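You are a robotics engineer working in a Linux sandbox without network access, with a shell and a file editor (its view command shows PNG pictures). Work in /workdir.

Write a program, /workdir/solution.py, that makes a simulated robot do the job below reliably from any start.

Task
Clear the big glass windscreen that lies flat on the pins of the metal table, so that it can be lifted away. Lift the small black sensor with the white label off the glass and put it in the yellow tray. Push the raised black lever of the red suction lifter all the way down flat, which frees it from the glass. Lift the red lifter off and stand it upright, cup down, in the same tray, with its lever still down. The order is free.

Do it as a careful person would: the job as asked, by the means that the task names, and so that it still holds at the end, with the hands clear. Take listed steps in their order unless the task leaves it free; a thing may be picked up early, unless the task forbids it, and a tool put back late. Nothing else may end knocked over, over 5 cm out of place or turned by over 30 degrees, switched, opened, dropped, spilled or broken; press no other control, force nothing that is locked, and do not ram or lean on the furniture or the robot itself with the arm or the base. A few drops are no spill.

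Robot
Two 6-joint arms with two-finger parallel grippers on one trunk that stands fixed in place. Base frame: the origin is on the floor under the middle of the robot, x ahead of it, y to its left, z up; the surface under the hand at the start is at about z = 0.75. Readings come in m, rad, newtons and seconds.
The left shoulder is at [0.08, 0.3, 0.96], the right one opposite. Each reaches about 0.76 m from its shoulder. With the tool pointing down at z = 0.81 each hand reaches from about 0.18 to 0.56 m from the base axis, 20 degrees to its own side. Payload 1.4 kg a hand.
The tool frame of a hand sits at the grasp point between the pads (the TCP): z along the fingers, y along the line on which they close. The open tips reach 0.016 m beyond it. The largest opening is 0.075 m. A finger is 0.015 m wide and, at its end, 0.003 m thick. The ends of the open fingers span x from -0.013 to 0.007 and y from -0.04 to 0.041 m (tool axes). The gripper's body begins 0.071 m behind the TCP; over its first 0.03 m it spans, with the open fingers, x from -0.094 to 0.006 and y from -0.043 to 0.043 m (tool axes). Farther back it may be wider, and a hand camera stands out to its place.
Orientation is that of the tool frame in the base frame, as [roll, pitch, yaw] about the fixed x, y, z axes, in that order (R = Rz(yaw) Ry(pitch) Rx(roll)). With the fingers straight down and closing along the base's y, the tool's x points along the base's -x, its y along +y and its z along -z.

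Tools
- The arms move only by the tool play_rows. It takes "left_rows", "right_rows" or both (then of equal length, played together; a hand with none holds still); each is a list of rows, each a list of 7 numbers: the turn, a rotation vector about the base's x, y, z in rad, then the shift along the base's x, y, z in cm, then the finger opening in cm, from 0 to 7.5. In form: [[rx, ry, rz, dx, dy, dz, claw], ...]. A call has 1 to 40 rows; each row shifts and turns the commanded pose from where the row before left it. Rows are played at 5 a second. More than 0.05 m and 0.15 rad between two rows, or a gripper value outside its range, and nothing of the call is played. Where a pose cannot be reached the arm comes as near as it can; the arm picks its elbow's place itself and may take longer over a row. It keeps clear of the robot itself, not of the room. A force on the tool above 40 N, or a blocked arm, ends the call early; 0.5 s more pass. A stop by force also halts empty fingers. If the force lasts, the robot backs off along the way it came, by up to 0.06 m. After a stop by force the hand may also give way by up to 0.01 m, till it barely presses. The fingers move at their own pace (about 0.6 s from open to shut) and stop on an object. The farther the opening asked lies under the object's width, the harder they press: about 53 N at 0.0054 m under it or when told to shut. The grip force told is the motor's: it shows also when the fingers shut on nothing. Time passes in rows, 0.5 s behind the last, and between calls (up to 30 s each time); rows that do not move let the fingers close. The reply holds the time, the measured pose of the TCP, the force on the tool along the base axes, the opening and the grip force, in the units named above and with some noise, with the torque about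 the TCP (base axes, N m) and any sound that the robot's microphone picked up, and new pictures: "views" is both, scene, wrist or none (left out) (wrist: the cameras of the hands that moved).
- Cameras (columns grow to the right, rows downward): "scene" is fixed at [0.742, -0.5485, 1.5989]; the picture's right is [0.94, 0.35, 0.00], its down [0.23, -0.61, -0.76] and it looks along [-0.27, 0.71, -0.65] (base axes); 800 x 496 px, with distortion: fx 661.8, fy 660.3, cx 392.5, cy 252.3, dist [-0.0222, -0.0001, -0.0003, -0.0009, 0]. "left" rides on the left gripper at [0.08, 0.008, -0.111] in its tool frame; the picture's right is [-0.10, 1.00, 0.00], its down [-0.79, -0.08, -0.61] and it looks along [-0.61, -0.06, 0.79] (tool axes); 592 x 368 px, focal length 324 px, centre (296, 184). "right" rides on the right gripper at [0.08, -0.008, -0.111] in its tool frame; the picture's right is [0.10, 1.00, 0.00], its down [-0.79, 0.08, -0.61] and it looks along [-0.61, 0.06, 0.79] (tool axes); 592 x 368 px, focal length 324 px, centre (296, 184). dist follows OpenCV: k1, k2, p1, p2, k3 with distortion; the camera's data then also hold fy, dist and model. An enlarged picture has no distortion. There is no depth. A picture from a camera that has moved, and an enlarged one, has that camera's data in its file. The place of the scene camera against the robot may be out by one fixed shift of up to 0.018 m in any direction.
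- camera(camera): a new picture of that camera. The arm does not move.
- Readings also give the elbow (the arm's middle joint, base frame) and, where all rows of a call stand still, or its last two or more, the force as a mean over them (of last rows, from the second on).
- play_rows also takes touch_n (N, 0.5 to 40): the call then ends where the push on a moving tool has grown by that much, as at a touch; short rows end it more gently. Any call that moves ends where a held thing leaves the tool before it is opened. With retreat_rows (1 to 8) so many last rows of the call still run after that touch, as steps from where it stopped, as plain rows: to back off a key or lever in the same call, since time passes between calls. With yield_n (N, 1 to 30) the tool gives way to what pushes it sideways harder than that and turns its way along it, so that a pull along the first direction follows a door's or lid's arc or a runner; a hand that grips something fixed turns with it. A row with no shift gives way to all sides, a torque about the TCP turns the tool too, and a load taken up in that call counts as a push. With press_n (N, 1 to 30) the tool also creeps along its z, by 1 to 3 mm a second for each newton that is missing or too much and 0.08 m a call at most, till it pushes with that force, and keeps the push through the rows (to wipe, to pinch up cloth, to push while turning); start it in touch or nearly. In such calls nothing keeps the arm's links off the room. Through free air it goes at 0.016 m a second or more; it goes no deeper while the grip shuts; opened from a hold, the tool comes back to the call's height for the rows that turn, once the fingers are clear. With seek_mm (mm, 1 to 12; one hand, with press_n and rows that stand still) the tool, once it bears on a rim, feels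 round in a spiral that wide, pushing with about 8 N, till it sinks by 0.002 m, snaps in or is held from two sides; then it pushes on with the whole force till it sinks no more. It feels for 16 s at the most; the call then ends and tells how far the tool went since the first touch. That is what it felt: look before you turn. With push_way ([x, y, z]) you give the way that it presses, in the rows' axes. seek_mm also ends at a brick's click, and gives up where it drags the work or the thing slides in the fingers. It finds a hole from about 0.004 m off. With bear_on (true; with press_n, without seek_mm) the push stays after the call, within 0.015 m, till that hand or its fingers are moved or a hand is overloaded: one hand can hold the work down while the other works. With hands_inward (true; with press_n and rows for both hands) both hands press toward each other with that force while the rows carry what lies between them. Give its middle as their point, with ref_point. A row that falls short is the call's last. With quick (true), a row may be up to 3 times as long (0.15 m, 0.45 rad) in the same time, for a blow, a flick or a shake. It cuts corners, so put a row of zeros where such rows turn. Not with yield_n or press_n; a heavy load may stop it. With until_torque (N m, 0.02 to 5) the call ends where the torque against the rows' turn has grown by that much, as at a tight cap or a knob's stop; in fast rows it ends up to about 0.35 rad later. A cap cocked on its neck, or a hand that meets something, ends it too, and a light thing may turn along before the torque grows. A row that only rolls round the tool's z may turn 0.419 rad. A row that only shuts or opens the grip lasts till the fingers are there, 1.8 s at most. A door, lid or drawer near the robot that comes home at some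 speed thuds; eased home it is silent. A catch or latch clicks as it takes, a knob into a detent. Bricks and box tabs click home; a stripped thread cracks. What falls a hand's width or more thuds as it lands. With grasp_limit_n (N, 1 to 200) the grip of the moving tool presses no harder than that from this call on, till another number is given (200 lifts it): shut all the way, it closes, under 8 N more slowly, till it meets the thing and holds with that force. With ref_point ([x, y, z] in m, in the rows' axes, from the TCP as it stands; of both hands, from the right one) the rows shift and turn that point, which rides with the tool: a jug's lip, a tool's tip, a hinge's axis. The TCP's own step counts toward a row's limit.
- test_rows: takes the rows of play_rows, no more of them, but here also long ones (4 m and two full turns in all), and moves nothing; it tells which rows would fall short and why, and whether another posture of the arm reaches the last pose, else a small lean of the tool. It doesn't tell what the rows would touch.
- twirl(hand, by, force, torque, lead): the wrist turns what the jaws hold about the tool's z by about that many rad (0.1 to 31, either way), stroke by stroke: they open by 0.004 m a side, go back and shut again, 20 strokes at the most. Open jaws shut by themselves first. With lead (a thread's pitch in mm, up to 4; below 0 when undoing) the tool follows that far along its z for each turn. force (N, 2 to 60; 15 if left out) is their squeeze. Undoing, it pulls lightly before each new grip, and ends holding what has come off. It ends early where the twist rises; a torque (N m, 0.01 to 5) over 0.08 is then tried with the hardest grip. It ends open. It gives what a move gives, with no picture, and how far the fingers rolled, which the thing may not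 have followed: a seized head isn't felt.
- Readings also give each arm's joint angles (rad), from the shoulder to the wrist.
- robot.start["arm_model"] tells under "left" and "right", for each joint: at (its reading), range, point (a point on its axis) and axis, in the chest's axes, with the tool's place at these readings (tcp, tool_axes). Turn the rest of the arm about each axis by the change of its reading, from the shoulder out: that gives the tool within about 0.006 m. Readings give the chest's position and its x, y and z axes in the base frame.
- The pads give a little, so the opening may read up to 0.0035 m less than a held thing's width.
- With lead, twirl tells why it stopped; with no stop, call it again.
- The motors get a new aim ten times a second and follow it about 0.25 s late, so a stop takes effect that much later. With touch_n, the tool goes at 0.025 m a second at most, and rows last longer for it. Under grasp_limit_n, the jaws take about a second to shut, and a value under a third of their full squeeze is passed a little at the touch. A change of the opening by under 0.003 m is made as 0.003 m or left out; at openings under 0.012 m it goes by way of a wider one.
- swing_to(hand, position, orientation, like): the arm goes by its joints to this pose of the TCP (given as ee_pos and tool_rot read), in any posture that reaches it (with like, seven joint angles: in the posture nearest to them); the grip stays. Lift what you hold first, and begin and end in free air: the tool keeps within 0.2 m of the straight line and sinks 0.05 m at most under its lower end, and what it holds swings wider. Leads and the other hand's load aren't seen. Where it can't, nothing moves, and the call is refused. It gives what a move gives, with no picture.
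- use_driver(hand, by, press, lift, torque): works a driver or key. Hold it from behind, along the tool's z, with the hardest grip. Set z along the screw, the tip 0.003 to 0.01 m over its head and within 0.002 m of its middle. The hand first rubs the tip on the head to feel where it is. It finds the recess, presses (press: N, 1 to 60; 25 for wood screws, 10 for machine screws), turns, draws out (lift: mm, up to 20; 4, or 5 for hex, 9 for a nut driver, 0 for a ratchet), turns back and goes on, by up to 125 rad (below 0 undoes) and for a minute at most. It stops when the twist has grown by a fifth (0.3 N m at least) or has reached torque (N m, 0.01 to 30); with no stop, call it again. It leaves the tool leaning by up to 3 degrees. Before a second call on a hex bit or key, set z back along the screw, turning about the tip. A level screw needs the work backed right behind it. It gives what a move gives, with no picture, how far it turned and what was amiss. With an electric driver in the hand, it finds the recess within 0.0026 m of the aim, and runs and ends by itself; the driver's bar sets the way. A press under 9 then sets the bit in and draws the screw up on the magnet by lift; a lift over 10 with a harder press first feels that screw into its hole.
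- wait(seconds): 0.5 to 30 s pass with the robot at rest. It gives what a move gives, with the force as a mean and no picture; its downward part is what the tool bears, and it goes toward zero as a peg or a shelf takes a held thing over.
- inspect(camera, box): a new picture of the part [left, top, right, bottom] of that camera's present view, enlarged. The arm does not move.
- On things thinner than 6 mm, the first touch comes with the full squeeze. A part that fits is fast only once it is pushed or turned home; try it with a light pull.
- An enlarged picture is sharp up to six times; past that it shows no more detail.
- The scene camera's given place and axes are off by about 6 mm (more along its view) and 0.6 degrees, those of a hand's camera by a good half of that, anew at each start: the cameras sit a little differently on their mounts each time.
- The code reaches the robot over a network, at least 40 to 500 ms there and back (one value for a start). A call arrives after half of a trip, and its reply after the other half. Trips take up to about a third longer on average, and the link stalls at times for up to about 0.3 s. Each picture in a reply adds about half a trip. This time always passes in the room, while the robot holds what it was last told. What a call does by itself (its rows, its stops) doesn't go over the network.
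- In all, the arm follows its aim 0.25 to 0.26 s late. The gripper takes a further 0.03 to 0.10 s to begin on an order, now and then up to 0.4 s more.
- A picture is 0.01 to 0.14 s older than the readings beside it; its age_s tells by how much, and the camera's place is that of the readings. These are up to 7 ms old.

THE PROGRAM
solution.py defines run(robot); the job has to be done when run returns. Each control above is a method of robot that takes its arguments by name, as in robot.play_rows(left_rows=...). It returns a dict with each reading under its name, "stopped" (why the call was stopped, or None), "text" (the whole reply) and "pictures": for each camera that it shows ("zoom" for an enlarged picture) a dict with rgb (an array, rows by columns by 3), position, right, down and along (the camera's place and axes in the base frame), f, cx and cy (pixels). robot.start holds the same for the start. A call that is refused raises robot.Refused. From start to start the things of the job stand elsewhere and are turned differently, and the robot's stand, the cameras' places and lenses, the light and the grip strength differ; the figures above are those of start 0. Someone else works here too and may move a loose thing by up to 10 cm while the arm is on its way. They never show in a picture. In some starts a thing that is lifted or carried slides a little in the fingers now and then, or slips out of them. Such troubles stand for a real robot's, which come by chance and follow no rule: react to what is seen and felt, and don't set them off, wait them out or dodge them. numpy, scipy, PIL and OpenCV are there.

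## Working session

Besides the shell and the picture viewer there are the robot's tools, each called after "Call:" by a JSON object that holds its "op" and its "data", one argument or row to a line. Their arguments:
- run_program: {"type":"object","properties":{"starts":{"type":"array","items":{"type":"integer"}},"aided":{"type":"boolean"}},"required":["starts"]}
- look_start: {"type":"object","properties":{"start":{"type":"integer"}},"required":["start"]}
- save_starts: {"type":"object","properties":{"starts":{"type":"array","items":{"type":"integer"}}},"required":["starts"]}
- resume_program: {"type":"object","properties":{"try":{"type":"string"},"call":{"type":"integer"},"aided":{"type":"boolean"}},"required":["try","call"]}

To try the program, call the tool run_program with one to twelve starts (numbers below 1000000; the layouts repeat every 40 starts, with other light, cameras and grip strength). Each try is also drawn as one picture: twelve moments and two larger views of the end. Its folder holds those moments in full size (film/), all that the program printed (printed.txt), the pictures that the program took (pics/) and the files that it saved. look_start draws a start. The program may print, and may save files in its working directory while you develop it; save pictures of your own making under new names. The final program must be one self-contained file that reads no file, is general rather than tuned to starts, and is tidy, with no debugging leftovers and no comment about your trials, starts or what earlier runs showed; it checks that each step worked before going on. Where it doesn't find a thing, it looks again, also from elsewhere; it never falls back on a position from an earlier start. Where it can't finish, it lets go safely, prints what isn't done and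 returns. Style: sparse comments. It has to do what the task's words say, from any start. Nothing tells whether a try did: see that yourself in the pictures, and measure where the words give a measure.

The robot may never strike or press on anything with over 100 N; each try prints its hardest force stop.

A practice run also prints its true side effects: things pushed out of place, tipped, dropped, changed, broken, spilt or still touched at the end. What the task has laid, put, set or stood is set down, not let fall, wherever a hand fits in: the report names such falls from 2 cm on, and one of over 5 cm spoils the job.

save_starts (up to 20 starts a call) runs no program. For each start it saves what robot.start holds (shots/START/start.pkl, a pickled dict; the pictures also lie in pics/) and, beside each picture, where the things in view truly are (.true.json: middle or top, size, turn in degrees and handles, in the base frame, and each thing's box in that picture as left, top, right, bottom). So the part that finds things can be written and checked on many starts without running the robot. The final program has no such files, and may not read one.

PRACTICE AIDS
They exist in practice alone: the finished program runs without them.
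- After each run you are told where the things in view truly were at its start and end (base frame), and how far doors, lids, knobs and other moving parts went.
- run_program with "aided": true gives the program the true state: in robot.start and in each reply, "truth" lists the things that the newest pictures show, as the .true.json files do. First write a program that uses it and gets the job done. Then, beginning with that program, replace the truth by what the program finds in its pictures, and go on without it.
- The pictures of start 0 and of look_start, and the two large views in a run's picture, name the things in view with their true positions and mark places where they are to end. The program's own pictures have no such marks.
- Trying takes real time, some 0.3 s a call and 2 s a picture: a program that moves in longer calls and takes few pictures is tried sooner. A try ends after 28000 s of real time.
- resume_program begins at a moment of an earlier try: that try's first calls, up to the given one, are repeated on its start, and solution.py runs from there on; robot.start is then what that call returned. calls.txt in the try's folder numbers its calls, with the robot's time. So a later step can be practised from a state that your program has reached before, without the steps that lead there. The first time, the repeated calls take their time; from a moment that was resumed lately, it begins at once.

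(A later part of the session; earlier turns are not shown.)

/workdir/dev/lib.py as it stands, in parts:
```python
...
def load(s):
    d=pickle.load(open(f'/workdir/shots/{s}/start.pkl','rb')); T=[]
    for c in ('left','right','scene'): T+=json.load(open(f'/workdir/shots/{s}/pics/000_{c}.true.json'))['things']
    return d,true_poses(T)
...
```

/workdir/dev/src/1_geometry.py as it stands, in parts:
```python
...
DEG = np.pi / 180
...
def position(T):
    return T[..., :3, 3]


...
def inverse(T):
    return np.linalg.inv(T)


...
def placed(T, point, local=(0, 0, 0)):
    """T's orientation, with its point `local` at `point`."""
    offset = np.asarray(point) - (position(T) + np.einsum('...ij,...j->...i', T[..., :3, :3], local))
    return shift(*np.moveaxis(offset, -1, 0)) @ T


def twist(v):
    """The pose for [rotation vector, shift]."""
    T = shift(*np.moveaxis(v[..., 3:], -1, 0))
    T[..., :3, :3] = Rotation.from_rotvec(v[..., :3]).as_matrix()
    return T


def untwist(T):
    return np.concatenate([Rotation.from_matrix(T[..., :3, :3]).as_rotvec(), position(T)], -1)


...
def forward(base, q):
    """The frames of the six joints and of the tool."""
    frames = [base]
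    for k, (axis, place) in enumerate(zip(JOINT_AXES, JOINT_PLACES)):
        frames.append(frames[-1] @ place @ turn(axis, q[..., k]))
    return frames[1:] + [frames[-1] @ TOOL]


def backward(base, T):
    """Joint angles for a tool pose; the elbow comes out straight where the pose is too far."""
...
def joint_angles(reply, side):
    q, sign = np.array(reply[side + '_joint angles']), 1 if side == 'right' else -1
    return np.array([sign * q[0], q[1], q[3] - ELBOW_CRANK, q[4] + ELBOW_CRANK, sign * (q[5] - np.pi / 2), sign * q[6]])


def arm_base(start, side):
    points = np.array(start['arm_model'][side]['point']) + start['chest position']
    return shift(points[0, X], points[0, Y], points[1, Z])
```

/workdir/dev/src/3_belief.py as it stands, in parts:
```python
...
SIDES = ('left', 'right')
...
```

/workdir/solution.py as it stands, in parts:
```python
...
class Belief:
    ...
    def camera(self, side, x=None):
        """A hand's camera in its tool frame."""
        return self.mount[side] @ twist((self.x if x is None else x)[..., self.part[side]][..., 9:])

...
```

```bash
cd /workdir && cat > dev/lag.py <<'E'
exec(open('dev/lib.py').read())
import glob
np.set_printoptions(precision=2)
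rows_out=[]
for path in sorted(glob.glob('runs/0[12]*/log.pkl')):
    try: L=pickle.load(open(path,'rb'))
    except Exception: continue
    if len(L)<2 or not isinstance(L[1],dict) or 'arms' not in L[1]: continue
    for e in L[1:]:
        if e['name']!='play_rows' or not e.get('arms'): continue
        side=[s for s in SIDES if s+'_rows' in e['args']][0]; rows=np.array(e['args'][side+'_rows']); base=arm_base(L[0],side); a=e['arms'][side]
        st=e['reply'].get('stopped'); n=int(st.split()[3]) if st and 'row' in st else len(rows)
        if len(rows)>=39 : continue
        T=forward(base,a['aim'])[-1]
        for r in rows[:n]:
            p=position(T)+r[3:6]/100; T=placed(twist(np.r_[r[:3],0,0,0])@T,p)
        q1=joint_angles(e['reply'],side); M=forward(base,q1)[-1]
        lag=1000*(position(T)-position(M)); rot=np.linalg.norm(untwist(T@inverse(M))[:3])/DEG
        qa=backward(base,T)
        rows_out.append((np.linalg.norm(lag),path.split('/')[1],e['n'],'STOP %d/%d'%(n,len(rows)) if st else '',lag.round(),round(rot,1),a['load'],((qa-q1)/DEG).round(1),e['reply'][side+'_force']))
rows_out.sort(key=lambda r:-r[0])
ok=[r for r in rows_out if not r[3] and r[0]<150]; bad=[r for r in rows_out if r[3]]
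print(len(ok),len(bad))
for r in ok[:25]+bad: print('%.0f'%r[0],*r[1:])
E
OMP_NUM_THREADS=1 python3 dev/lag.py | sed 's/  */ /g'
```

```text
2964 18
148 019_start27 212 [ -17. -146. -9.] 71.4 0.0 [-11.3 23.5 -34.2 8.4 -1.1 -82.8] [2.0, -2.7, -0.4]
122 019_start27 326 [ 10. 122. -9.] 81.5 0.0 [ 4. -4.3 8.5 4.9 -4.4 87.4] [-3.2, 3.8, 0.3]
122 019_start27 287 [ 10. 121. -9.] 81.9 0.0 [ 3.9 -4. 8. 5.2 -4.5 87.8] [1.4, 1.0, -0.3]
121 019_start27 250 [ 14. 119. -8.] 82.3 0.0 [ 3.9 -3.9 7.6 4.9 -4.3 88.1] [-2.9, 4.3, 0.0]
119 019_start27 144 [ 39. 112. -11.] 75.4 0.0 [ 6.2 2.5 -3.7 10.4 -5.3 83.4] [-3.2, 4.6, 0.5]
117 019_start27 180 [ 22. 115. -6.] 70.9 0.0 [ 4.2 -10. 17.7 -5.2 -4.9 75.3] [-4.2, 5.7, -0.3]
109 020_start34 180 [ -25. 8. -106.] 15.8 0.0 [-0. 4.4 2.5 8.9 1.1 -1.4] [-9.7, 5.0, 6.8]
106 020_start34 73 [ 55. 13. -90.] 93.9 0.0 [ -0.2 26.8 -42.2 17.2 5.2 94.1] [12.0, -4.2, 1.4]
106 019_start0 76 [-8. 57. 89.] 94.6 0.0 [ -0.3 7.8 -41.9 44.5 -5.6 98.6] [-0.2, 0.3, 0.6]
106 019_start27 242 [ -26. -101. -17.] 43.2 0.0 [-13.6 16.7 -19.8 1.4 -1.5 -56.9] [1.6, -2.6, -1.1]
104 016_start1 651 [31. 78. 62.] 67.5 0.0 [ 25.7 18.8 -49.5 27.3 31.4 -38.1] [3.6, 0.2, 2.1]
89 020_start34 188 [-63. 4. 63.] 91.1 0.0 [ 0. -9.2 -9.4 18.7 -5.2 -90.9] [-4.7, 2.3, 0.0]
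88 016_start9 15 [ 82. 13. -29.] 92.4 0.0 [ 5.8 27. -43.1 10.7 13.1 -89.3] [-0.6, 0.9, 1.0]
88 019_start0 67 [ 16. -62. 60.] 90.9 0.0 [ 0.5 5.6 -26.1 18. 11. -90.6] [-4.3, -1.1, -1.9]
84 018_start1 49 [ 56. 21. -58.] 68.9 0.0 [ -4.3 20.4 -28.5 7.6 -5. 66.1] [-7.8, -3.8, -2.7]
80 019_start35 14 [ 65. -45. 13.] 66.5 0.0 [ -3.8 -6.2 28.6 -60.1 -13.9 -84.5] [-2.3, -0.3, 0.0]
79 017_start1 208 [-17. -5. -77.] 12.7 0.0 [ 0. 4. 1.3 7.5 -1.1 1.1] [-2.2, -0.8, 7.6]
79 017_start1 216 [-16. -5. -77.] 12.8 0.0 [ 0.1 4.2 0.8 7.8 -0.6 1.4] [-2.0, -0.5, 7.8]
79 018_start1 65 [ 56. 30. -46.] 91.8 0.0 [ -5.5 19.5 -28.2 6.1 -7.3 88.2] [-6.5, -2.6, -2.6]
78 019_start27 114 [ 39. 59. -34.] 79.3 0.0 [ 16.7 -1.9 27. -49.3 10.6 -82.5] [-2.2, 2.2, 0.4]
78 017_start1 209 [-22. -9. -74.] 13.9 0.0 [0.3 2.9 1.3 9.8 0.3 1.8] [4.5, 1.8, 5.9]
77 017_start1 136 [-29. -12. -70.] 14.0 0.0 [ 0.1 2.8 1.8 9.5 -0.3 2.1] [4.6, 2.5, 6.3]
77 017_start1 282 [-27. -10. -71.] 15.2 0.0 [ 0.3 3.8 -0.8 12.1 1.5 -2. ] [5.3, 1.2, 5.8]
76 016_start9 40 [ 69. -10. -29.] 100.6 0.0 [ -9.2 23. -38.1 5.9 -13.1 97.1] [-0.4, -0.4, 0.3]
76 017_start1 72 [-35. -15. -66.] 14.2 0.0 [-0. 2.4 2.5 9.4 -0.9 2.2] [4.8, 2.0, 8.0]
122 020_start34 93 STOP 6/6 [ -26. 11. -119.] 17.6 0.0 [ 0.2 3.9 4.3 9.4 1.4 -2. ] [3.1, -0.7, 0.9]
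121 020_start34 114 STOP 6/6 [ -27. 10. -117.] 18.3 0.0 [ 0.1 4.3 2.7 11.3 1.2 -2.1] [3.2, -1.9, 0.6]
121 020_start34 157 STOP 6/6 [ -26. 9. -118.] 17.1 0.0 [ 0.1 4.8 3.1 9.2 1.2 -2. ] [0.6, -0.4, 1.0]
120 020_start34 135 STOP 6/6 [ -27. 10. -117.] 17.6 0.0 [ 0.1 4.6 2.6 10.3 1.2 -2.2] [0.9, -0.7, 0.7]
118 020_start34 181 STOP 13/13 [ -34. 13. -112.] 19.3 0.0 [-0.1 3. 3.6 12.8 0.1 -2.6] [1.2, -0.4, 0.1]
116 020_start34 206 STOP 6/6 [ -28. 11. -112.] 17.6 0.0 [ 0.1 4.3 2.7 10.6 1.1 -2.2] [1.8, -1.3, 1.0]
116 020_start34 227 STOP 6/6 [ -28. 10. -112.] 17.5 0.0 [ 0.1 4.4 2.7 10.3 1.4 -2.1] [0.6, -0.8, 1.2]
115 020_start34 249 STOP 6/6 [ -28. 11. -111.] 17.6 0.0 [ 0.2 4.5 2.5 10.5 1.2 -2.1] [0.6, 0.9, 0.5]
114 020_start34 271 STOP 6/6 [ -27. 11. -110.] 17.1 0.0 [ 0.2 4.5 2.7 9.8 1.2 -2. ] [0.1, 0.1, 1.4]
113 020_start34 70 STOP 6/6 [ -23. 9. -110.] 17.5 0.0 [ 0.2 4.3 1.4 11.8 1.4 -1.9] [4.4, -2.1, 0.3]
84 019_start35 73 STOP 7/7 [11. 10. 82.] 13.2 3.0 [-0.2 -3.4 -1.6 -7.8 -0.8 -0.7] [0.7, -0.2, -1.2]
83 019_start35 77 STOP 7/7 [11. 12. 82.] 13.7 3.0 [-0. -3. -2. -7.9 -0.9 -1.3] [0.4, 0.1, -0.9]
83 019_start35 79 STOP 7/7 [ 9. 12. 81.] 13.6 3.0 [ 0.1 -3.2 -1.5 -8.3 -0.8 -1.1] [0.0, 0.5, -0.6]
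82 019_start35 75 STOP 7/7 [11. 11. 81.] 13.3 3.0 [-0.1 -3. -2. -7.8 -0.9 -0.9] [-0.4, -0.5, -1.2]
74 019_start0 33 STOP 6/6 [-1. 1. 74.] 11.2 3.0 [ 0.1 -2.7 -1.8 -6.6 0.3 -1.2] [-1.7, 0.5, -1.8]
74 020_start0 33 STOP 6/6 [-3. -2. 74.] 10.9 3.0 [-0.1 -2.7 -2. -6.1 0.3 -1.4] [-2.0, 0.0, 0.2]
71 019_start35 71 STOP 10/10 [ 8. 11. 70.] 12.3 3.0 [ 0.1 -2.6 -1. -7.9 -0.7 -1.2] [-0.3, 0.5, -0.4]
69 019_start13 39 STOP 5/5 [-14. 8. -67.] 10.4 0.0 [0.3 3. 1. 5.9 0.3 1.3] [1.8, -1.4, -0.1]
```

```bash
cd /workdir && cat > dev/lag.py <<'E'
exec(open('dev/lib.py').read())
import glob
np.set_printoptions(precision=2)
out=[]
for path in sorted(glob.glob('runs/0[12]*/log.pkl')):
    try: L=pickle.load(open(path,'rb'))
    except Exception: continue
    if len(L)<2 or not isinstance(L[1],dict) or 'arms' not in L[1]: continue
    last={s:joint_angles(L[0],s) for s in SIDES}; prev=None
    for e in L[1:]:
        q0=dict(last)
        if 'left_joint angles' in e['reply']: last={s:joint_angles(e['reply'],s) for s in SIDES}
        if e['name']!='play_rows' or not e.get('arms'): continue
        side=[s for s in SIDES if s+'_rows' in e['args']][0]; rows=np.array(e['args'][side+'_rows']); base=arm_base(L[0],side); a=e['arms'][side]
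        st=e['reply'].get('stopped'); n=int(st.split()[3]) if st and 'row' in st else len(rows)
        if len(rows)>=20 : continue
        T=T0=forward(base,a['aim'])[-1]
        for r in rows[:n]:
            p=position(T)+r[3:6]/100; T=placed(twist(np.r_[r[:3],0,0,0])@T,p)
        M=forward(base,last[side])[-1]; M0=forward(base,q0[side])[-1]
        N=lambda v:int(1000*np.linalg.norm(v))
        lag=N(position(T)-position(M)); rot=np.linalg.norm(untwist(T@inverse(M))[:3])/DEG
        out.append((lag,path.split('/')[1],e['n'],'STOP' if st else '',len(rows),'lag0',N(position(T0)-position(M0)),'cmd',N(position(T)-position(T0)),'moved',N(position(M)-position(M0)),'rot',round(rot,1),'load',a['load'],e['reply'][side+'_force']))
out.sort(key=lambda r:-r[0])
ok=[r for r in out if not r[3] and r[0]<150]; bad=[r for r in out if r[3]]
for r in ok[:22]+[r for r in ok if r[-2]>0][:14]+bad[::2]: print(*r)
print([ (r[0],r[8],r[10]) for r in sorted(ok,key=lambda r:-(r[8]-r[10]))[:20]])
E
OMP_NUM_THREADS=1 python3 dev/lag.py | sed 's/  */ /g'
```

```text
109 020_start34 180 6 lag0 11 cmd 104 moved 6 rot 15.8 load 0.0 [-9.7, 5.0, 6.8]
79 017_start1 208 4 lag0 44 cmd 38 moved 2 rot 12.7 load 0.0 [-2.2, -0.8, 7.6]
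79 017_start1 216 4 lag0 43 cmd 38 moved 1 rot 12.8 load 0.0 [-2.0, -0.5, 7.8]
77 017_start1 209 9 lag0 79 cmd 22 moved 15 rot 13.9 load 0.0 [4.5, 1.8, 5.9]
76 017_start1 136 9 lag0 75 cmd 26 moved 16 rot 14.0 load 0.0 [4.6, 2.5, 6.3]
76 017_start1 282 10 lag0 75 cmd 25 moved 15 rot 15.2 load 0.0 [5.3, 1.2, 5.8]
75 017_start1 72 11 lag0 61 cmd 31 moved 16 rot 14.2 load 0.0 [4.8, 2.0, 8.0]
75 017_start1 135 4 lag0 41 cmd 35 moved 1 rot 12.0 load 0.0 [-0.1, 0.2, 8.6]
75 017_start1 145 4 lag0 42 cmd 35 moved 1 rot 11.9 load 0.0 [-1.0, -0.8, 8.3]
75 017_start1 281 4 lag0 40 cmd 37 moved 1 rot 13.4 load 0.0 [0.4, 0.0, 8.1]
74 017_start1 289 4 lag0 40 cmd 36 moved 2 rot 13.3 load 0.0 [-4.1, -0.5, 7.2]
70 018_start1 186 5 lag0 13 cmd 60 moved 3 rot 11.2 load 0.0 [-3.2, -1.5, 5.6]
70 018_start1 192 5 lag0 14 cmd 60 moved 3 rot 11.2 load 0.0 [-0.2, -0.5, 6.6]
70 018_start1 211 5 lag0 12 cmd 62 moved 4 rot 10.5 load 0.0 [-4.6, -1.6, 6.4]
70 018_start1 217 5 lag0 12 cmd 62 moved 2 rot 11.2 load 0.0 [3.5, 0.6, 5.9]
69 017_start1 217 9 lag0 79 cmd 24 moved 16 rot 11.4 load 0.0 [-5.5, -1.0, 6.5]
69 018_start5 100 5 lag0 12 cmd 59 moved 2 rot 10.8 load 0.0 [-0.9, 0.3, 7.3]
69 018_start5 124 5 lag0 14 cmd 58 moved 4 rot 10.8 load 0.0 [-0.3, 0.1, 6.6]
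67 017_start1 78 4 lag0 38 cmd 31 moved 3 rot 11.8 load 0.0 [3.2, 2.3, 8.9]
67 018_start1 138 5 lag0 16 cmd 55 moved 4 rot 11.0 load 0.0 [-0.5, 0.6, 6.1]
67 018_start5 148 5 lag0 9 cmd 60 moved 2 rot 10.5 load 0.0 [-2.5, -0.8, 6.6]
66 018_start1 144 5 lag0 14 cmd 54 moved 2 rot 10.8 load 0.0 [-0.4, 0.5, 7.0]
57 019_start10 111 4 lag0 53 cmd 11 moved 6 rot 8.3 load 3.0 [-1.6, 0.8, -6.3]
56 019_start16 103 4 lag0 52 cmd 10 moved 6 rot 8.3 load 3.0 [-1.0, 0.1, -4.8]
56 019_start34 36 4 lag0 52 cmd 10 moved 6 rot 8.1 load 3.0 [0.2, -0.4, -6.0]
55 019_start10 109 6 lag0 37 cmd 33 moved 16 rot 7.4 load 3.0 [0.2, 0.5, -5.4]
55 019_start39 123 4 lag0 48 cmd 12 moved 3 rot 8.2 load 3.0 [3.1, -2.0, -2.9]
54 015_start5 79 6 lag0 38 cmd 33 moved 17 rot 7.4 load 3.0 [0.0, -0.5, -5.4]
54 019_start27 36 6 lag0 37 cmd 33 moved 17 rot 7.4 load 3.0 [-0.8, 0.0, -6.7]
54 019_start27 37 6 lag0 54 cmd 15 moved 15 rot 7.4 load 3.0 [0.1, -0.3, -5.6]
53 015_start5 80 6 lag0 54 cmd 15 moved 15 rot 7.2 load 3.0 [0.2, 0.3, -6.0]
53 019_start10 110 6 lag0 55 cmd 14 moved 15 rot 7.2 load 3.0 [-0.5, 1.5, -6.4]
53 019_start27 38 4 lag0 54 cmd 12 moved 11 rot 8.1 load 3.0 [0.9, -0.2, -5.2]
53 019_start34 34 6 lag0 39 cmd 33 moved 18 rot 7.0 load 3.0 [0.4, -1.3, -6.6]
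53 020_start34 33 6 lag0 37 cmd 33 moved 16 rot 7.1 load 3.0 [0.9, 0.1, -6.2]
53 020_start34 34 6 lag0 53 cmd 15 moved 15 rot 7.1 load 3.0 [-0.9, 0.2, -6.3]
122 020_start34 93 STOP 6 lag0 9 cmd 106 moved 6 rot 17.6 load 0.0 [3.1, -0.7, 0.9]
120 020_start34 157 STOP 6 lag0 12 cmd 104 moved 4 rot 17.1 load 0.0 [0.6, -0.4, 1.0]
117 020_start34 181 STOP 13 lag0 109 cmd 21 moved 14 rot 19.3 load 0.0 [1.2, -0.4, 0.1]
115 020_start34 227 STOP 6 lag0 11 cmd 100 moved 4 rot 17.5 load 0.0 [0.6, -0.8, 1.2]
113 020_start34 271 STOP 6 lag0 11 cmd 99 moved 4 rot 17.1 load 0.0 [0.1, 0.1, 1.4]
83 019_start35 73 STOP 7 lag0 19 cmd 78 moved 14 rot 13.2 load 3.0 [0.7, -0.2, -1.2]
82 019_start35 75 STOP 7 lag0 13 cmd 85 moved 17 rot 13.3 load 3.0 [-0.4, -0.5, -1.2]
74 019_start0 33 STOP 6 lag0 37 cmd 36 moved 1 rot 11.2 load 3.0 [-1.7, 0.5, -1.8]
71 019_start35 71 STOP 10 lag0 29 cmd 14 moved 32 rot 12.3 load 3.0 [-0.3, 0.5, -0.4]
[(109, 104, 6), (9, 91, 4), (9, 93, 8), (6, 89, 7), (15, 86, 7), (15, 83, 4), (15, 83, 4), (17, 84, 6), (15, 83, 5), (14, 85, 7), (8, 82, 5), (15, 83, 7), (1, 84, 9), (15, 82, 9), (13, 84, 12), (12, 80, 8), (10, 81, 11), (8, 79, 9), (17, 76, 7), (7, 80, 11)]
```

```bash
cd /workdir && cat > /tmp/a.py <<'E'
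exec(open('dev/lib.py').read())
np.set_printoptions(precision=3,suppress=True,linewidth=200)
def show(run,ns):
    L=pickle.load(open(f'runs/{run}/log.pkl','rb'))
    for n in ns:
        e=L[n]; r=e['reply']; 
        if e['name']!='play_rows': print(run,n,e['name'],r.get('time_s'), r.get('right_ee_pos')); continue
        side=[s for s in SIDES if s+'_rows' in e['args']][0]; rows=np.array(e['args'][side+'_rows']); a=e['arms'][side]
        print(run,n,'t',r['time_s'],'rows',len(rows),'pos',r[side+'_ee_pos'],'F',r[side+'_force'],'q',joint_angles(r,side),'aim0',a['aim'],'goal',a['goal'],bool(r['stopped']))
        print('   dz',rows[:,5],'rot',np.linalg.norm(rows[:,:3],axis=1))
    return L
L=show('019_start35',range(67,74)); print(L[71]['reply']['text'][:900])
show('019_start0',range(31,35)); show('019_start13',range(38,40))
E
python3 /tmp/a.py
```

```text
019_start35 67 t 184.8 rows 7 pos [0.7161, -0.1577, 1.1068] F [-5.7, -2.4, -4.4] q [ 0.36   0.803  0.641  0.395  0.358 -1.29 ] aim0 [ 0.359  0.778  0.67   0.291  0.369 -1.301] goal [ 0.362  0.809  0.63   0.392  0.367 -1.279] False
   dz [ 0.011 -0.053  0.037  0.332  0.193  0.079  0.   ] rot [0.003 0.006 0.005 0.    0.    0.    0.   ]
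019_start35 68 t 193.2 rows 36 pos [0.54, 0.1703, 0.9233] F [-0.2, -0.6, -0.7] q [ 0.688  0.892  1.137 -0.057 -0.606 -1.618] aim0 [ 0.359  0.798  0.599  0.355  0.369 -1.301] goal [ 0.688  0.894  1.137 -0.059 -0.607 -1.615] False
   dz [ 1.643  0.591  0.579  0.568  0.557  0.548  0.539  0.53   0.523  0.516  0.51  -0.739 -1.501 -1.525 -1.039 -1.046 -1.068 -1.074 -1.094 -1.098 -1.116 -1.117 -1.132 -1.131 -1.143 -1.139 -1.148 -1.141
 -1.146 -1.137 -1.138 -1.126 -1.343 -0.555  0.     0.   ] rot [0.051 0.076 0.075 0.075 0.075 0.074 0.074 0.074 0.073 0.073 0.073 0.067 0.024 0.024 0.023 0.023 0.024 0.024 0.024 0.024 0.024 0.024 0.024 0.024 0.024 0.024 0.025 0.025 0.025 0.025 0.025 0.025 0.03
 0.012 0.    0.   ]
019_start35 69 camera None None
019_start35 70 camera None None
019_start35 71 t 198.1 rows 10 pos [0.5299, 0.1623, 0.894] F [-0.3, 0.5, -0.4] q [ 0.695  0.908  1.271 -0.236 -0.578 -1.625] aim0 [ 0.692  0.883  1.118 -0.112 -0.622 -1.636] goal [ 0.693  0.887  1.271 -0.318 -0.584 -1.624] True
   dz [ 0.534  0.902  0.05   0.049  0.047  0.046 -0.12  -0.171 -0.082  0.   ] rot [0.017 0.032 0.019 0.019 0.019 0.019 0.017 0.009 0.003 0.   ]
019_start35 72 swing_to 199.2 [0.5266, 0.1576, 0.8767]
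019_start35 73 t 202.1 rows 7 pos [0.5299, 0.1613, 0.8885] F [0.7, -0.2, -1.2] q [ 0.693  0.916  1.27  -0.235 -0.585 -1.618] aim0 [ 0.695  0.908  1.271 -0.236 -0.578 -1.625] goal [ 0.692  0.888  1.268 -0.315 -0.586 -1.619] True
   dz [2.437 2.468 1.521 0.928 0.387 0.    0.   ] rot [0.069 0.069 0.043 0.028 0.011 0.    0.   ]
time_s: 198.1
left_ee_pos: [0.2832, 0.5813, 1.1267]
left_tool_rot: [-3.129, 1.293, -2.23]
left_force: [-0.3, 0.6, -0.4]
left_ft_torque: [0.02, 0.04, -0.03]
left_gripper_width: 0.0751
left_grasp_force: 0.0
left_joint angles: [-0.901, -0.506, 0.0, 2.142, 0.213, 1.569, 0.003]
left_elbow: [-0.0069, 0.2151, 1.1909]
right_ee_pos: [0.5299, 0.1623, 0.894]
right_tool_rot: [-1.885, 0.148, -0.312]
right_force: [-0.3, 0.5, -0.4]
right_ft_torque: [0.02, -0.08, 0.05]
right_gripper_width: 0.0212
right_grasp_force: 54.1
right_joint angles: [0.695, 0.908, 0.0, 1.511, -0.476, 0.993, -1.625]
right_elbow: [0.235, -0.1538, 1.123]
right joints allow a turn about the tool's z of: [3.665, -0.349]
chest position: [0.0, 0.0, 0.9601]
chest axes: [[1.0, 0.0, -0.0001], [0.0, 1.0, 0.0], [0.0001, 0.0, 1.0]]
stops so far: 1
stopped in row 10 (right hand): the arm was blocked; the commanded pose is now the measured one
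019_start0 31 t 83.8 rows 4 pos [0.7078, 0.1069, 1.0755] F [-4.8, 1.0, 0.4] q [-0.248  0.688  1.052  0.053 -0.091 -1.749] aim0 [-0.245  0.699  1.051  0.054 -0.086 -1.749] goal [-0.249  0.688  1.057  0.047 -0.09  -1.754] False
   dz [0. 0. 0. 0.] rot [0. 0. 0. 0.]
019_start0 32 t 85.6 rows 6 pos [0.7074, 0.1074, 1.0798] F [-3.7, 0.0, -4.9] q [-0.246  0.682  1.018  0.116 -0.089 -1.749] aim0 [-0.245  0.699  1.051  0.054 -0.086 -1.749] goal [-0.249  0.678  1.013  0.095 -0.089 -1.754] False
   dz [2.827 1.276 0.485 0.291 0.121 0.   ] rot [0.062 0.014 0.002 0.001 0.    0.   ]
019_start0 33 t 87.9 rows 6 pos [0.7061, 0.1074, 1.0799] F [-1.7, 0.5, -1.8] q [-0.248  0.684  0.971  0.207 -0.089 -1.742] aim0 [-0.245  0.656  0.998  0.072 -0.085 -1.756] goal [-0.249  0.672  0.964  0.146 -0.089 -1.754] True
   dz [2.256 0.486 0.485 0.291 0.121 0.   ] rot [0.053 0.002 0.002 0.001 0.    0.   ]
019_start0 34 swing_to 88.7 [0.2829, -0.5824, 1.1268]
019_start13 38 t 138.6 rows 9 pos [0.7396, 0.0665, 0.9807] F [-2.9, 0.3, 2.5] q [-0.354  1.021  0.594  0.35  -0.345 -1.278] aim0 [-0.349  1.034  0.515  0.447 -0.339 -1.271] goal [-0.353  1.03   0.601  0.358 -0.342 -1.276] False
   dz [-0.088 -0.28  -0.434 -0.597 -0.464 -0.412 -0.251 -0.105  0.   ] rot [0.001 0.001 0.001 0.003 0.001 0.    0.    0.    0.   ]
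019_start13 39 t 140.9 rows 5 pos [0.7413, 0.0654, 0.9842] F [1.8, -1.4, -0.1] q [-0.354  1.019  0.61   0.312 -0.342 -1.281] aim0 [-0.349  1.04   0.607  0.351 -0.339 -1.271] goal [-0.353  1.03   0.601  0.358 -0.342 -1.276] True
   dz [-2.248 -2.206  0.004  0.004  0.   ] rot [0.06 0.06 0.   0.   0.  ]
```

```bash
cd /workdir && python3 - <<'E'
import pickle,numpy as np
L=pickle.load(open('runs/019_start35/log.pkl','rb'))
rows=np.array(L[71]['args']['right_rows']).round(5).tolist()
open('solution.py','w').write('''import numpy as np
ROWS=%r
def show(tag,r):
    print(tag,r['time_s'],r['right_ee_pos'],r['right_tool_rot'],r['right_force'],r['right_ft_torque'],r['right_joint angles'],r['stopped'])
def run(robot):
    show('w',robot.wait(seconds=0.5))
    for k,row in enumerate(ROWS):
        r=robot.play_rows(right_rows=[row]); show(k,r)
        if r['stopped']: break
    robot.camera(camera='scene')
'''%rows)
E
sed -n 68,73p runs/019_start35/calls.txt | cut -c1-200
```

```text
68 193.2 s play_rows
69 193.6 s camera
70 194.4 s camera
71 198.1 s play_rows
72 199.2 s swing_to
73 202.1 s play_rows
```

Call:
{"op": "resume_program", "data": {
  "try": "019_start35",
  "call": 70,
  "aided": true
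}}

```text
start 35: the program ran to its end; ended at 208 s after 12 calls; force stops 0; side effects: lifter is still touched; picture: runs/021_start35/film.png
truly, at the start (base frame, m): rain sensor middle [0.582, -0.355, 0.985], turned 36.0 degrees; kit tray top [0.532, 0.124, 0.754], turned -117.0 degrees; red lifter lever middle [0.715, -0.14, 1.014], turned to 51.9 degrees (shut 0.0, open 52.0); suction lifter middle [0.725, -0.152, 1.005], turned -135.0 degrees; far stop roller middle [0.165, -0.533, 0.901], turned to 0.0 degrees (shut 0.0, open 360.0); near stop roller middle [0.427, -0.272, 0.901], turned to 0.0 degrees (shut 0.0, open 360.0); kit tray middle [0.532, 0.124, 0.767], turned -117.0 degrees
truly, at the end (base frame, m): rain sensor middle [0.54, 0.068, 0.765], turned 89.0 degrees; red lifter lever middle [0.517, 0.149, 0.85], turned to -0.0 degrees (shut 0.0, open 52.0); suction lifter middle [0.541, 0.164, 0.858], turned -59.0 degrees; kit tray middle [0.532, 0.124, 0.767], turned -117.0 degrees; near stop roller middle [0.427, -0.272, 0.901], turned to 0.0 degrees (shut 0.0, open 360.0)
truly, parts that move: red lifter lever turns from 0 (shut) to 52 (open) degrees: 51.9 at the start, -0 to 51.9 on the way, -0 at the end; far stop roller turns from 0 (shut) to 360 (open) degrees: 0 at the start, 0 to 0 on the way, 0 at the end; near stop roller turns from 0 (shut) to 360 (open) degrees: 0 at the start, 0 to 0 on the way, 0 at the end; glass feeler slides from 0 (shut) to 25 (open) mm: 10.8 at the start, 10.8 to 10.8 on the way, 10.8 at the end
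w 196.0 [0.5399, 0.1703, 0.9229] [-1.906, 0.181, -0.3] [-0.1, -1.3, -0.5] [-0.03, 0.0, -0.08] [0.688, 0.892, 0.0, 1.379, -0.297, 0.965, -1.618] None
0 197.1 [0.5389, 0.1702, 0.9219] [-1.901, 0.178, -0.3] [3.3, 1.5, -2.5] [0.04, -0.04, -0.03] [0.689, 0.892, 0.0, 1.389, -0.312, 0.967, -1.618] None
1 198.2 [0.5387, 0.1709, 0.9233] [-1.885, 0.161, -0.297] [2.9, 2.7, -3.8] [0.03, -0.04, 0.01] [0.691, 0.892, 0.0, 1.403, -0.346, 0.97, -1.625] None
2 199.3 [0.5381, 0.1699, 0.9213] [-1.878, 0.154, -0.295] [3.4, 2.6, -3.0] [-0.09, 0.06, -0.02] [0.691, 0.894, 0.0, 1.419, -0.372, 0.972, -1.625] None
3 200.5 [0.5365, 0.1686, 0.9185] [-1.869, 0.147, -0.295] [4.3, 3.6, -4.3] [-0.07, 0.05, 0.01] [0.691, 0.894, 0.0, 1.442, -0.405, 0.972, -1.625] None
4 201.6 [0.5361, 0.1686, 0.9196] [-1.855, 0.135, -0.293] [4.6, 3.4, -4.4] [-0.01, 0.04, 0.04] [0.691, 0.894, 0.0, 1.454, -0.433, 0.974, -1.63] None
5 202.8 [0.5358, 0.1683, 0.92] [-1.841, 0.122, -0.292] [5.1, 4.0, -4.4] [-0.04, 0.04, 0.02] [0.691, 0.894, 0.0, 1.47, -0.466, 0.974, -1.632] None
6 203.9 [0.5353, 0.1674, 0.9195] [-1.824, 0.106, -0.297] [4.4, 3.3, -3.8] [-0.11, 0.0, -0.03] [0.695, 0.895, 0.0, 1.492, -0.513, 0.984, -1.632] None
7 205.0 [0.535, 0.1669, 0.9193] [-1.821, 0.105, -0.297] [4.1, 2.6, -4.4] [-0.04, 0.02, -0.01] [0.693, 0.895, 0.0, 1.497, -0.522, 0.986, -1.632] None
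8 206.1 [0.535, 0.1676, 0.9211] [-1.81, 0.098, -0.295] [3.5, 2.2, -3.9] [-0.03, 0.0, 0.01] [0.695, 0.895, 0.0, 1.503, -0.541, 0.986, -1.632] None
9 207.2 [0.535, 0.1676, 0.9211] [-1.81, 0.098, -0.295] [2.1, 1.8, -3.2] [-0.03, 0.03, 0.03] [0.695, 0.895, 0.0, 1.503, -0.541, 0.986, -1.632] None
```

```bash
cd /workdir && cat > solution.py <<'E'
import numpy as np
G=0
def run(robot):
    P=np.array([0.56,0.12,1.08]); R=[-1.81,0.098,-0.295]
    def home():
        return robot.swing_to(hand='right',position=P.tolist(),orientation=R)
    for k in range(3): robot.play_rows(right_rows=[[0,0,0,0,0,4,G]])
    def t(tag,rows):
        a=home(); p0=np.array(a['right_ee_pos'])
        r=robot.play_rows(right_rows=[[*x,G] for x in rows]); p=np.array(r['right_ee_pos'])
        print(tag,'lag0 %.0f'%(1000*np.linalg.norm(P-p0)),'dt %.1f'%(r['time_s']-a['time_s']),'moved',(1000*(p-p0)).round(),r['right_force'],a['stopped'],r['stopped'] and r['stopped'][:20])
    Z=[0]*6
    for n in (2,4,6,12): t('rest%d'%n,[Z]*n)
    for d in (0.05,0.1,0.2,0.5): t('up%g x10'%d,[[0,0,0,0,0,d]]*10+[Z])
    for d in (0.1,0.3): t('down%g x10'%d,[[0,0,0,0,0,-d]]*10+[Z])
    for d in (0.1,0.3): t('side%g x10'%d,[[0,0,0,0,d,0]]*10+[Z])
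    for n in (1,2,3,4,6,10): t('up3 rest%d'%n,[[0,0,0,0,0,1]]*3+[Z]*n)
E
```

```text
(no output)
```

Call:
{"op": "resume_program", "data": {
  "try": "019_start35",
  "call": 70
}}

```text
start 35: the program ran to its end; ended at 267 s after 39 calls; force stops 0; side effects: lifter is still touched; picture: runs/022_start35/film.png
truly, at the start (base frame, m): rain sensor middle [0.582, -0.355, 0.985], turned 36.0 degrees; kit tray top [0.532, 0.124, 0.754], turned -117.0 degrees; red lifter lever middle [0.715, -0.14, 1.014], turned to 51.9 degrees (shut 0.0, open 52.0); suction lifter middle [0.725, -0.152, 1.005], turned -135.0 degrees; far stop roller middle [0.165, -0.533, 0.901], turned to 0.0 degrees (shut 0.0, open 360.0); near stop roller middle [0.427, -0.272, 0.901], turned to 0.0 degrees (shut 0.0, open 360.0); kit tray middle [0.532, 0.124, 0.767], turned -117.0 degrees
truly, at the end (base frame, m): rain sensor middle [0.54, 0.068, 0.765], turned 89.0 degrees; kit tray top [0.532, 0.124, 0.754], turned -117.0 degrees; red lifter lever middle [0.536, 0.101, 0.99], turned to -0.0 degrees (shut 0.0, open 52.0); suction lifter middle [0.561, 0.116, 0.995], turned -60.0 degrees; kit tray middle [0.532, 0.124, 0.767], turned -117.0 degrees; near stop roller middle [0.427, -0.272, 0.901], turned to 0.0 degrees (shut 0.0, open 360.0)
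truly, parts that move: red lifter lever turns from 0 (shut) to 52 (open) degrees: 51.9 at the start, -0 to 51.9 on the way, -0 at the end; far stop roller turns from 0 (shut) to 360 (open) degrees: 0 at the start, 0 to 0 on the way, 0 at the end; near stop roller turns from 0 (shut) to 360 (open) degrees: 0 at the start, 0 to 0 on the way, 0 at the end
rest2 lag0 44 dt 1.4 moved [ 0. -1. -2.] [4.3, 2.5, -1.7] None None
rest4 lag0 45 dt 1.7 moved [0. 0. 0.] [4.0, 2.7, -2.7] None None
rest6 lag0 45 dt 2.2 moved [0. 0. 0.] [4.9, 2.8, -3.4] None None
rest12 lag0 45 dt 3.3 moved [-0.  0.  0.] [3.3, 2.7, -3.0] None None
up0.05 x10 lag0 45 dt 3.2 moved [-0.  0.  0.] [2.0, 0.6, -4.1] None None
up0.1 x10 lag0 45 dt 3.2 moved [0. 0. 6.] [-0.2, -0.8, -5.9] None None
up0.2 x10 lag0 42 dt 3.1 moved [ 1.  0. 13.] [-2.5, -1.0, -6.5] None None
up0.5 x10 lag0 42 dt 3.1 moved [ 1.  0. 48.] [-2.6, -1.7, -6.3] None None
down0.1 x10 lag0 44 dt 3.2 moved [-0.  1. -5.] [4.3, 2.6, -3.0] None None
down0.3 x10 lag0 49 dt 3.1 moved [ -0.  -1. -13.] [2.2, 0.8, -1.4] None None
side0.1 x10 lag0 47 dt 3.1 moved [-2.  8. 14.] [-5.8, -4.0, -3.9] None None
side0.3 x10 lag0 39 dt 3.1 moved [-1. 25.  7.] [-6.2, -4.4, -4.5] None None
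up3 rest1 lag0 54 dt 1.7 moved [ 1. -0. 34.] [-2.4, -0.4, -6.9] None None
up3 rest2 lag0 42 dt 1.9 moved [ 2.  1. 26.] [-0.1, 0.4, -5.0] None None
up3 rest3 lag0 41 dt 2.2 moved [ 0.  0. 20.] [-0.9, -0.4, -6.0] None None
up3 rest4 lag0 40 dt 2.3 moved [ 1.  0. 26.] [-0.6, -1.0, -6.2] None None
up3 rest6 lag0 42 dt 2.8 moved [ 1.  1. 24.] [-0.8, 0.8, -5.3] None None
up3 rest10 lag0 40 dt 3.6 moved [ 1.  0. 19.] [0.6, 0.1, -5.2] None None
```

```bash
cd /workdir && cat > /tmp/a.py <<'E'
exec(open('dev/lib.py').read())
L=pickle.load(open('runs/019_start35/log.pkl','rb'))
rows=np.array(L[71]['args']['right_rows']).round(5)
T=forward(arm_base(L[0],'right'),L[71]['arms']['right']['aim'])[-1]
print(rows)
open('solution.py','w').write('''import numpy as np
ROWS=np.array(%r)
def run(robot):
    P=np.array(%r); R=%r
    def home(up):
        return robot.swing_to(hand='right',position=(P+[0,0,up]).tolist(),orientation=R)
    def t(tag,rows,up=0.06):
        a=home(up) if up else robot.wait(seconds=0.5); p0=np.array(a['right_ee_pos'])
        r=robot.play_rows(right_rows=np.array(rows).tolist()); p=np.array(r['right_ee_pos'])
        print(tag,'lag0 %%.0f'%%(1000*np.linalg.norm(P+[0,0,up]-p0)),'dt %%.1f'%%(r['time_s']-a['time_s']),'moved',(1000*(p-p0)).round(),r['right_force'],a['stopped'],r['stopped'] and r['stopped'][:20])
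        if r['stopped']:
            for k in range(2): robot.play_rows(right_rows=[[0,0,0,0,0,4,0]])
    t('exact',ROWS,0)
    t('raised',ROWS)
    t('rot only',ROWS*[1,1,1,0,0,0,1])
    t('shift only',ROWS*[0,0,0,1,1,1,1])
    t('no rest',ROWS[:-1])
    t('more rest',np.vstack([ROWS,ROWS[-1:],ROWS[-1:],ROWS[-1:]]))
    t('half',ROWS*0.5)
    t('first5',ROWS[:5])
    t('reverse',-ROWS)
    t('raised',ROWS)
'''%(rows.tolist(),position(T).tolist(),Rotation.from_matrix(T[:3,:3]).as_euler('xyz').tolist()))
E
python3 /tmp/a.py
```

```text
[[ 0.  -0.  -0.  -0.  -0.1  0.5  0. ]
 [ 0.  -0.  -0.  -0.  -0.1  0.9  0. ]
 [ 0.  -0.  -0.  -0.1 -0.1  0.   0. ]
 [ 0.  -0.  -0.  -0.1 -0.1  0.   0. ]
 [ 0.  -0.  -0.  -0.1 -0.1  0.   0. ]
 [ 0.  -0.  -0.  -0.1 -0.1  0.   0. ]
 [ 0.  -0.  -0.  -0.1 -0.1 -0.1  0. ]
 [ 0.  -0.  -0.  -0.  -0.  -0.2  0. ]
 [ 0.  -0.  -0.  -0.  -0.  -0.1  0. ]
 [-0.  -0.  -0.   0.   0.   0.   0. ]]
```

Call:
{"op": "resume_program", "data": {
  "try": "019_start35",
  "call": 70
}}

```text
start 35: the program ran to its end; ended at 236 s after 20 calls; force stops 0; side effects: lifter is still touched; picture: runs/023_start35/film.png
truly, at the start (base frame, m): rain sensor middle [0.582, -0.355, 0.985], turned 36.0 degrees; kit tray top [0.532, 0.124, 0.754], turned -117.0 degrees; red lifter lever middle [0.715, -0.14, 1.014], turned to 51.9 degrees (shut 0.0, open 52.0); suction lifter middle [0.725, -0.152, 1.005], turned -135.0 degrees; far stop roller middle [0.165, -0.533, 0.901], turned to 0.0 degrees (shut 0.0, open 360.0); near stop roller middle [0.427, -0.272, 0.901], turned to 0.0 degrees (shut 0.0, open 360.0); kit tray middle [0.532, 0.124, 0.767], turned -117.0 degrees
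truly, at the end (base frame, m): rain sensor middle [0.54, 0.068, 0.765], turned 89.0 degrees; kit tray top [0.532, 0.124, 0.754], turned -117.0 degrees; red lifter lever middle [0.518, 0.151, 0.903], turned to -0.0 degrees (shut 0.0, open 52.0); suction lifter middle [0.541, 0.166, 0.911], turned -59.0 degrees; kit tray middle [0.532, 0.124, 0.767], turned -117.0 degrees
truly, parts that move: red lifter lever turns from 0 (shut) to 52 (open) degrees: 51.9 at the start, -0 to 51.9 on the way, -0 at the end; far stop roller turns from 0 (shut) to 360 (open) degrees: 0 at the start, 0 to 0 on the way, 0 at the end; near stop roller turns from 0 (shut) to 360 (open) degrees: 0 at the start, 0 to 0 on the way, 0 at the end
exact lag0 30 dt 2.9 moved [-6. -3. -5.] [4.3, 2.5, -3.5] None None
raised lag0 51 dt 3.0 moved [-1. -5. 10.] [4.4, 3.9, -4.4] None None
rot only lag0 29 dt 3.0 moved [ 2.  1. -3.] [1.3, 0.6, -1.3] None None
shift only lag0 33 dt 2.9 moved [-3. -4. -5.] [6.3, 5.5, -3.9] None None
no rest lag0 34 dt 2.7 moved [ 0. -2. -5.] [4.8, 4.4, -4.0] None None
more rest lag0 28 dt 3.6 moved [ -1.  -3. -10.] [4.8, 3.4, -4.1] None None
half lag0 28 dt 2.9 moved [ -0.  -2. -11.] [1.9, 1.5, -3.8] None None
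first5 lag0 31 dt 2.0 moved [-2. -2. -8.] [5.5, 4.6, -5.3] None None
reverse lag0 30 dt 2.9 moved [  4.   7. -13.] [-6.5, -5.6, -3.6] None None
raised lag0 55 dt 2.9 moved [-3. -4. 18.] [5.0, 4.6, -4.3] None None
```

```bash
cd /workdir && cat > /tmp/a.py <<'E'
exec(open('dev/lib.py').read())
L=pickle.load(open('runs/019_start35/log.pkl','rb'))
rows=np.array(L[71]['args']['right_rows']); rows2=np.array(L[73]['args']['right_rows'])
T=forward(arm_base(L[0],'right'),L[71]['arms']['right']['aim'])[-1]
print(rows[-1], L[72]['args'])
open('solution.py','w').write('''import numpy as np
ROWS=np.array(%r); ROWS2=np.array(%r); A=%r
def run(robot):
    def t(tag,rows):
        r=robot.play_rows(right_rows=np.array(rows).tolist())
        print(tag,r['time_s'],r['right_ee_pos'],r['right_force'],r['stopped'] and r['stopped'][:20])
    t('exact',ROWS)
    for name,rows in (('second',ROWS2),('rounded',ROWS2.round(5)),('no rest',ROWS2[:-2]),('more rest',np.vstack([ROWS2,ROWS2[-1:]*0,ROWS2[-1:]*0])),('less',ROWS2*0.8),('more',ROWS2*1.3),('shift',ROWS2*[0,0,0,1,1,1,1]),('slow',np.repeat(ROWS2/3,3,0))):
        print(robot.swing_to(**A)['right_ee_pos'],end=' '); t(name,rows)
'''%(rows.tolist(),rows2.tolist(),L[72]['args']))
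E
python3 /tmp/a.py
```

```text
[-0. -0. -0.  0.  0.  0.  0.] {'hand': 'right', 'position': [0.5300104403945882, 0.16248466098172815, 0.8943160332898836], 'orientation': [-1.8839076377461792, 0.148413533000203, -0.3129416131880971]}
```

Call:
{"op": "resume_program", "data": {
  "try": "019_start35",
  "call": 70
}}

```text
start 35: the program ran to its end; ended at 231 s after 17 calls; force stops 0; side effects: lifter is still touched; picture: runs/024_start35/film.png
truly, at the start (base frame, m): rain sensor middle [0.582, -0.355, 0.985], turned 36.0 degrees; kit tray top [0.532, 0.124, 0.754], turned -117.0 degrees; red lifter lever middle [0.715, -0.14, 1.014], turned to 51.9 degrees (shut 0.0, open 52.0); suction lifter middle [0.725, -0.152, 1.005], turned -135.0 degrees; far stop roller middle [0.165, -0.533, 0.901], turned to 0.0 degrees (shut 0.0, open 360.0); near stop roller middle [0.427, -0.272, 0.901], turned to 0.0 degrees (shut 0.0, open 360.0); kit tray middle [0.532, 0.124, 0.767], turned -117.0 degrees
truly, at the end (base frame, m): rain sensor middle [0.537, 0.068, 0.765], turned 90.0 degrees; red lifter lever middle [0.516, 0.149, 0.846], turned to -0.0 degrees (shut 0.0, open 52.0); suction lifter middle [0.54, 0.164, 0.854], turned -59.0 degrees; kit tray middle [0.529, 0.125, 0.767], turned -116.0 degrees; near stop roller middle [0.427, -0.272, 0.901], turned to 0.0 degrees (shut 0.0, open 360.0)
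truly, parts that move: red lifter lever turns from 0 (shut) to 52 (open) degrees: 51.9 at the start, -0 to 51.9 on the way, -0 at the end; far stop roller turns from 0 (shut) to 360 (open) degrees: 0 at the start, 0 to 0 on the way, 0 at the end; near stop roller turns from 0 (shut) to 360 (open) degrees: 0 at the start, 0 to 0 on the way, 0 at the end
exact 197.5 [0.5343, 0.1668, 0.918] [3.7, 2.7, -4.8] None
[0.526, 0.1583, 0.8769] second 201.7 [0.531, 0.161, 0.8903] [-0.4, 0.3, -1.3] stopped in row 7 (ri
[0.5279, 0.1571, 0.8769] rounded 205.6 [0.5304, 0.1599, 0.8904] [-0.2, 0.6, -1.5] stopped in row 7 (ri
[0.5261, 0.1577, 0.877] no rest 209.3 [0.5294, 0.16, 0.8908] [0.4, 0.3, 0.2] stopped in row 5 (ri
[0.5262, 0.1576, 0.8766] more rest 213.6 [0.5307, 0.1605, 0.8915] [0.1, 0.6, -1.0] stopped in row 9 (ri
[0.5255, 0.1584, 0.877] less 217.0 [0.5319, 0.1624, 0.9002] [0.2, 0.6, -4.9] None
[0.5256, 0.158, 0.8782] more 220.9 [0.5353, 0.1664, 0.9128] [-0.7, -0.3, -0.6] stopped in row 7 (ri
[0.5261, 0.1581, 0.8766] shift 224.4 [0.5336, 0.163, 0.9209] [0.2, -0.6, -5.7] None
[0.5272, 0.1577, 0.8773] slow 230.8 [0.5357, 0.1661, 0.9178] [1.0, 0.8, -5.0] None
```

```bash
cd /workdir && cat > /tmp/a.py <<'E'
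exec(open('dev/lib.py').read())
L=pickle.load(open('runs/019_start35/log.pkl','rb'))
base=arm_base(L[0],'right'); T=forward(base,np.array([0.5,0.6,0.55,0.25,0,-1.6]))[-1]; print(position(T))
open('solution.py','w').write('''import numpy as np
G=0
def run(robot):
    P=np.array(%r); R=%r
    for k in range(5): robot.play_rows(right_rows=[[0,0,0,-1,-1,4.5,G]])
    def t(tag,rows):
        a=robot.swing_to(hand='right',position=P.tolist(),orientation=R); p0=np.array(a['right_ee_pos'])
        r=robot.play_rows(right_rows=[[*x,G] for x in rows]); p=np.array(r['right_ee_pos'])
        print(tag,'lag0 %%.0f'%%(1000*np.linalg.norm(P-p0)),'lag1 %%.0f'%%(1000*np.linalg.norm(P+np.sum(rows,0)[3:]/100-p)),'moved',(1000*(p-p0)).round(),r['right_force'],a['stopped'],r['stopped'] and r['stopped'][:20])
    Z=[0]*6; ax=np.array([np.sin(.5),-np.cos(.5),0])
    for n in (1,4,12): t('rest%%d'%%n,[Z]*n)
    for d in (0.1,0.3,1): t('up%%g x5'%%d,[[0,0,0,0,0,d]]*5+[Z])
    t('up1x20 slow',[[0,0,0,0,0,.25]]*20+[Z])
    for a in (0.01,0.03,0.06,-0.03): t('pitch%%g x4'%%a,[[*(a*ax),0,0,0]]*4+[Z])
    t('pitch up x4',[[*(.04*ax),0,0,1.5]]*4+[Z])
    t('in',[[0,0,0,-1,-.5,0]]*4+[Z])
    t('down',[[0,0,0,0,0,-1]]*4+[Z])
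'''%(position(T).round(4).tolist(),Rotation.from_matrix(T[:3,:3]).as_euler('xyz').tolist()))
E
python3 /tmp/a.py
```

```text
[ 0.6 -0.   1.3]
```

Call:
{"op": "resume_program", "data": {
  "try": "019_start35",
  "call": 70
}}

```text
start 35: the program ran to its end; ended at 250 s after 33 calls; force stops 0; side effects: lifter is still touched; picture: runs/025_start35/film.png
truly, at the start (base frame, m): rain sensor middle [0.582, -0.355, 0.985], turned 36.0 degrees; kit tray top [0.532, 0.124, 0.754], turned -117.0 degrees; red lifter lever middle [0.715, -0.14, 1.014], turned to 51.9 degrees (shut 0.0, open 52.0); suction lifter middle [0.725, -0.152, 1.005], turned -135.0 degrees; far stop roller middle [0.165, -0.533, 0.901], turned to 0.0 degrees (shut 0.0, open 360.0); near stop roller middle [0.427, -0.272, 0.901], turned to 0.0 degrees (shut 0.0, open 360.0); kit tray middle [0.532, 0.124, 0.767], turned -117.0 degrees
truly, at the end (base frame, m): rain sensor middle [0.54, 0.068, 0.765], turned 89.0 degrees; kit tray top [0.532, 0.124, 0.754], turned -117.0 degrees; red lifter lever middle [0.659, -0.015, 1.149], turned to -0.0 degrees (shut 0.0, open 52.0); suction lifter middle [0.683, -0.023, 1.164], turned -109.0 degrees
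truly, parts that move: red lifter lever turns from 0 (shut) to 52 (open) degrees: 51.9 at the start, -0 to 51.9 on the way, -0 at the end; far stop roller turns from 0 (shut) to 360 (open) degrees: 0 at the start, 0 to 0 on the way, 0 at the end; near stop roller turns from 0 (shut) to 360 (open) degrees: 0 at the start, 0 to 0 on the way, 0 at the end
rest1 lag0 39 lag1 38 moved [-2.  4.  0.] [-1.6, -0.9, -3.3] None None
rest4 lag0 38 lag1 38 moved [ 0.  0. -0.] [-1.5, -0.6, -3.9] None None
rest12 lag0 38 lag1 39 moved [ 0.  0. -0.] [-1.2, -1.1, -4.3] None None
up0.1 x5 lag0 39 lag1 40 moved [0. 1. 4.] [-7.7, -4.0, -8.1] None None
up0.3 x5 lag0 50 lag1 39 moved [-5. -3. 25.] [-9.0, -4.0, -8.5] None None
up1 x5 lag0 65 lag1 104 moved [ 2.  1. 10.] [-3.7, -2.7, -3.7] None stopped in row 5 (ri
up1x20 slow lag0 58 lag1 100 moved [2. 2. 7.] [-4.7, -2.1, -4.3] None stopped in row 15 (r
pitch0.01 x4 lag0 60 lag1 52 moved [-2. -1.  8.] [11.7, 5.4, 3.7] None None
pitch0.03 x4 lag0 50 lag1 93 moved [ 12.   5. -41.] [-0.4, -0.9, -0.3] None stopped in row 5 (ri
pitch0.06 x4 lag0 47 lag1 53 moved [ 6.  3. -3.] [6.9, 2.9, -1.2] None None
pitch-0.03 x4 lag0 42 lag1 40 moved [-2. -1.  1.] [-11.4, -6.0, -12.3] None None
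pitch up x4 lag0 71 lag1 94 moved [ 7.  3. 38.] [-1.5, -2.4, -2.2] None stopped in row 5 (ri
in lag0 64 lag1 54 moved [-43. -23.  10.] [6.2, 3.8, 0.9] None None
down lag0 45 lag1 57 moved [  5.   2. -51.] [8.0, 4.2, 0.0] None None
```

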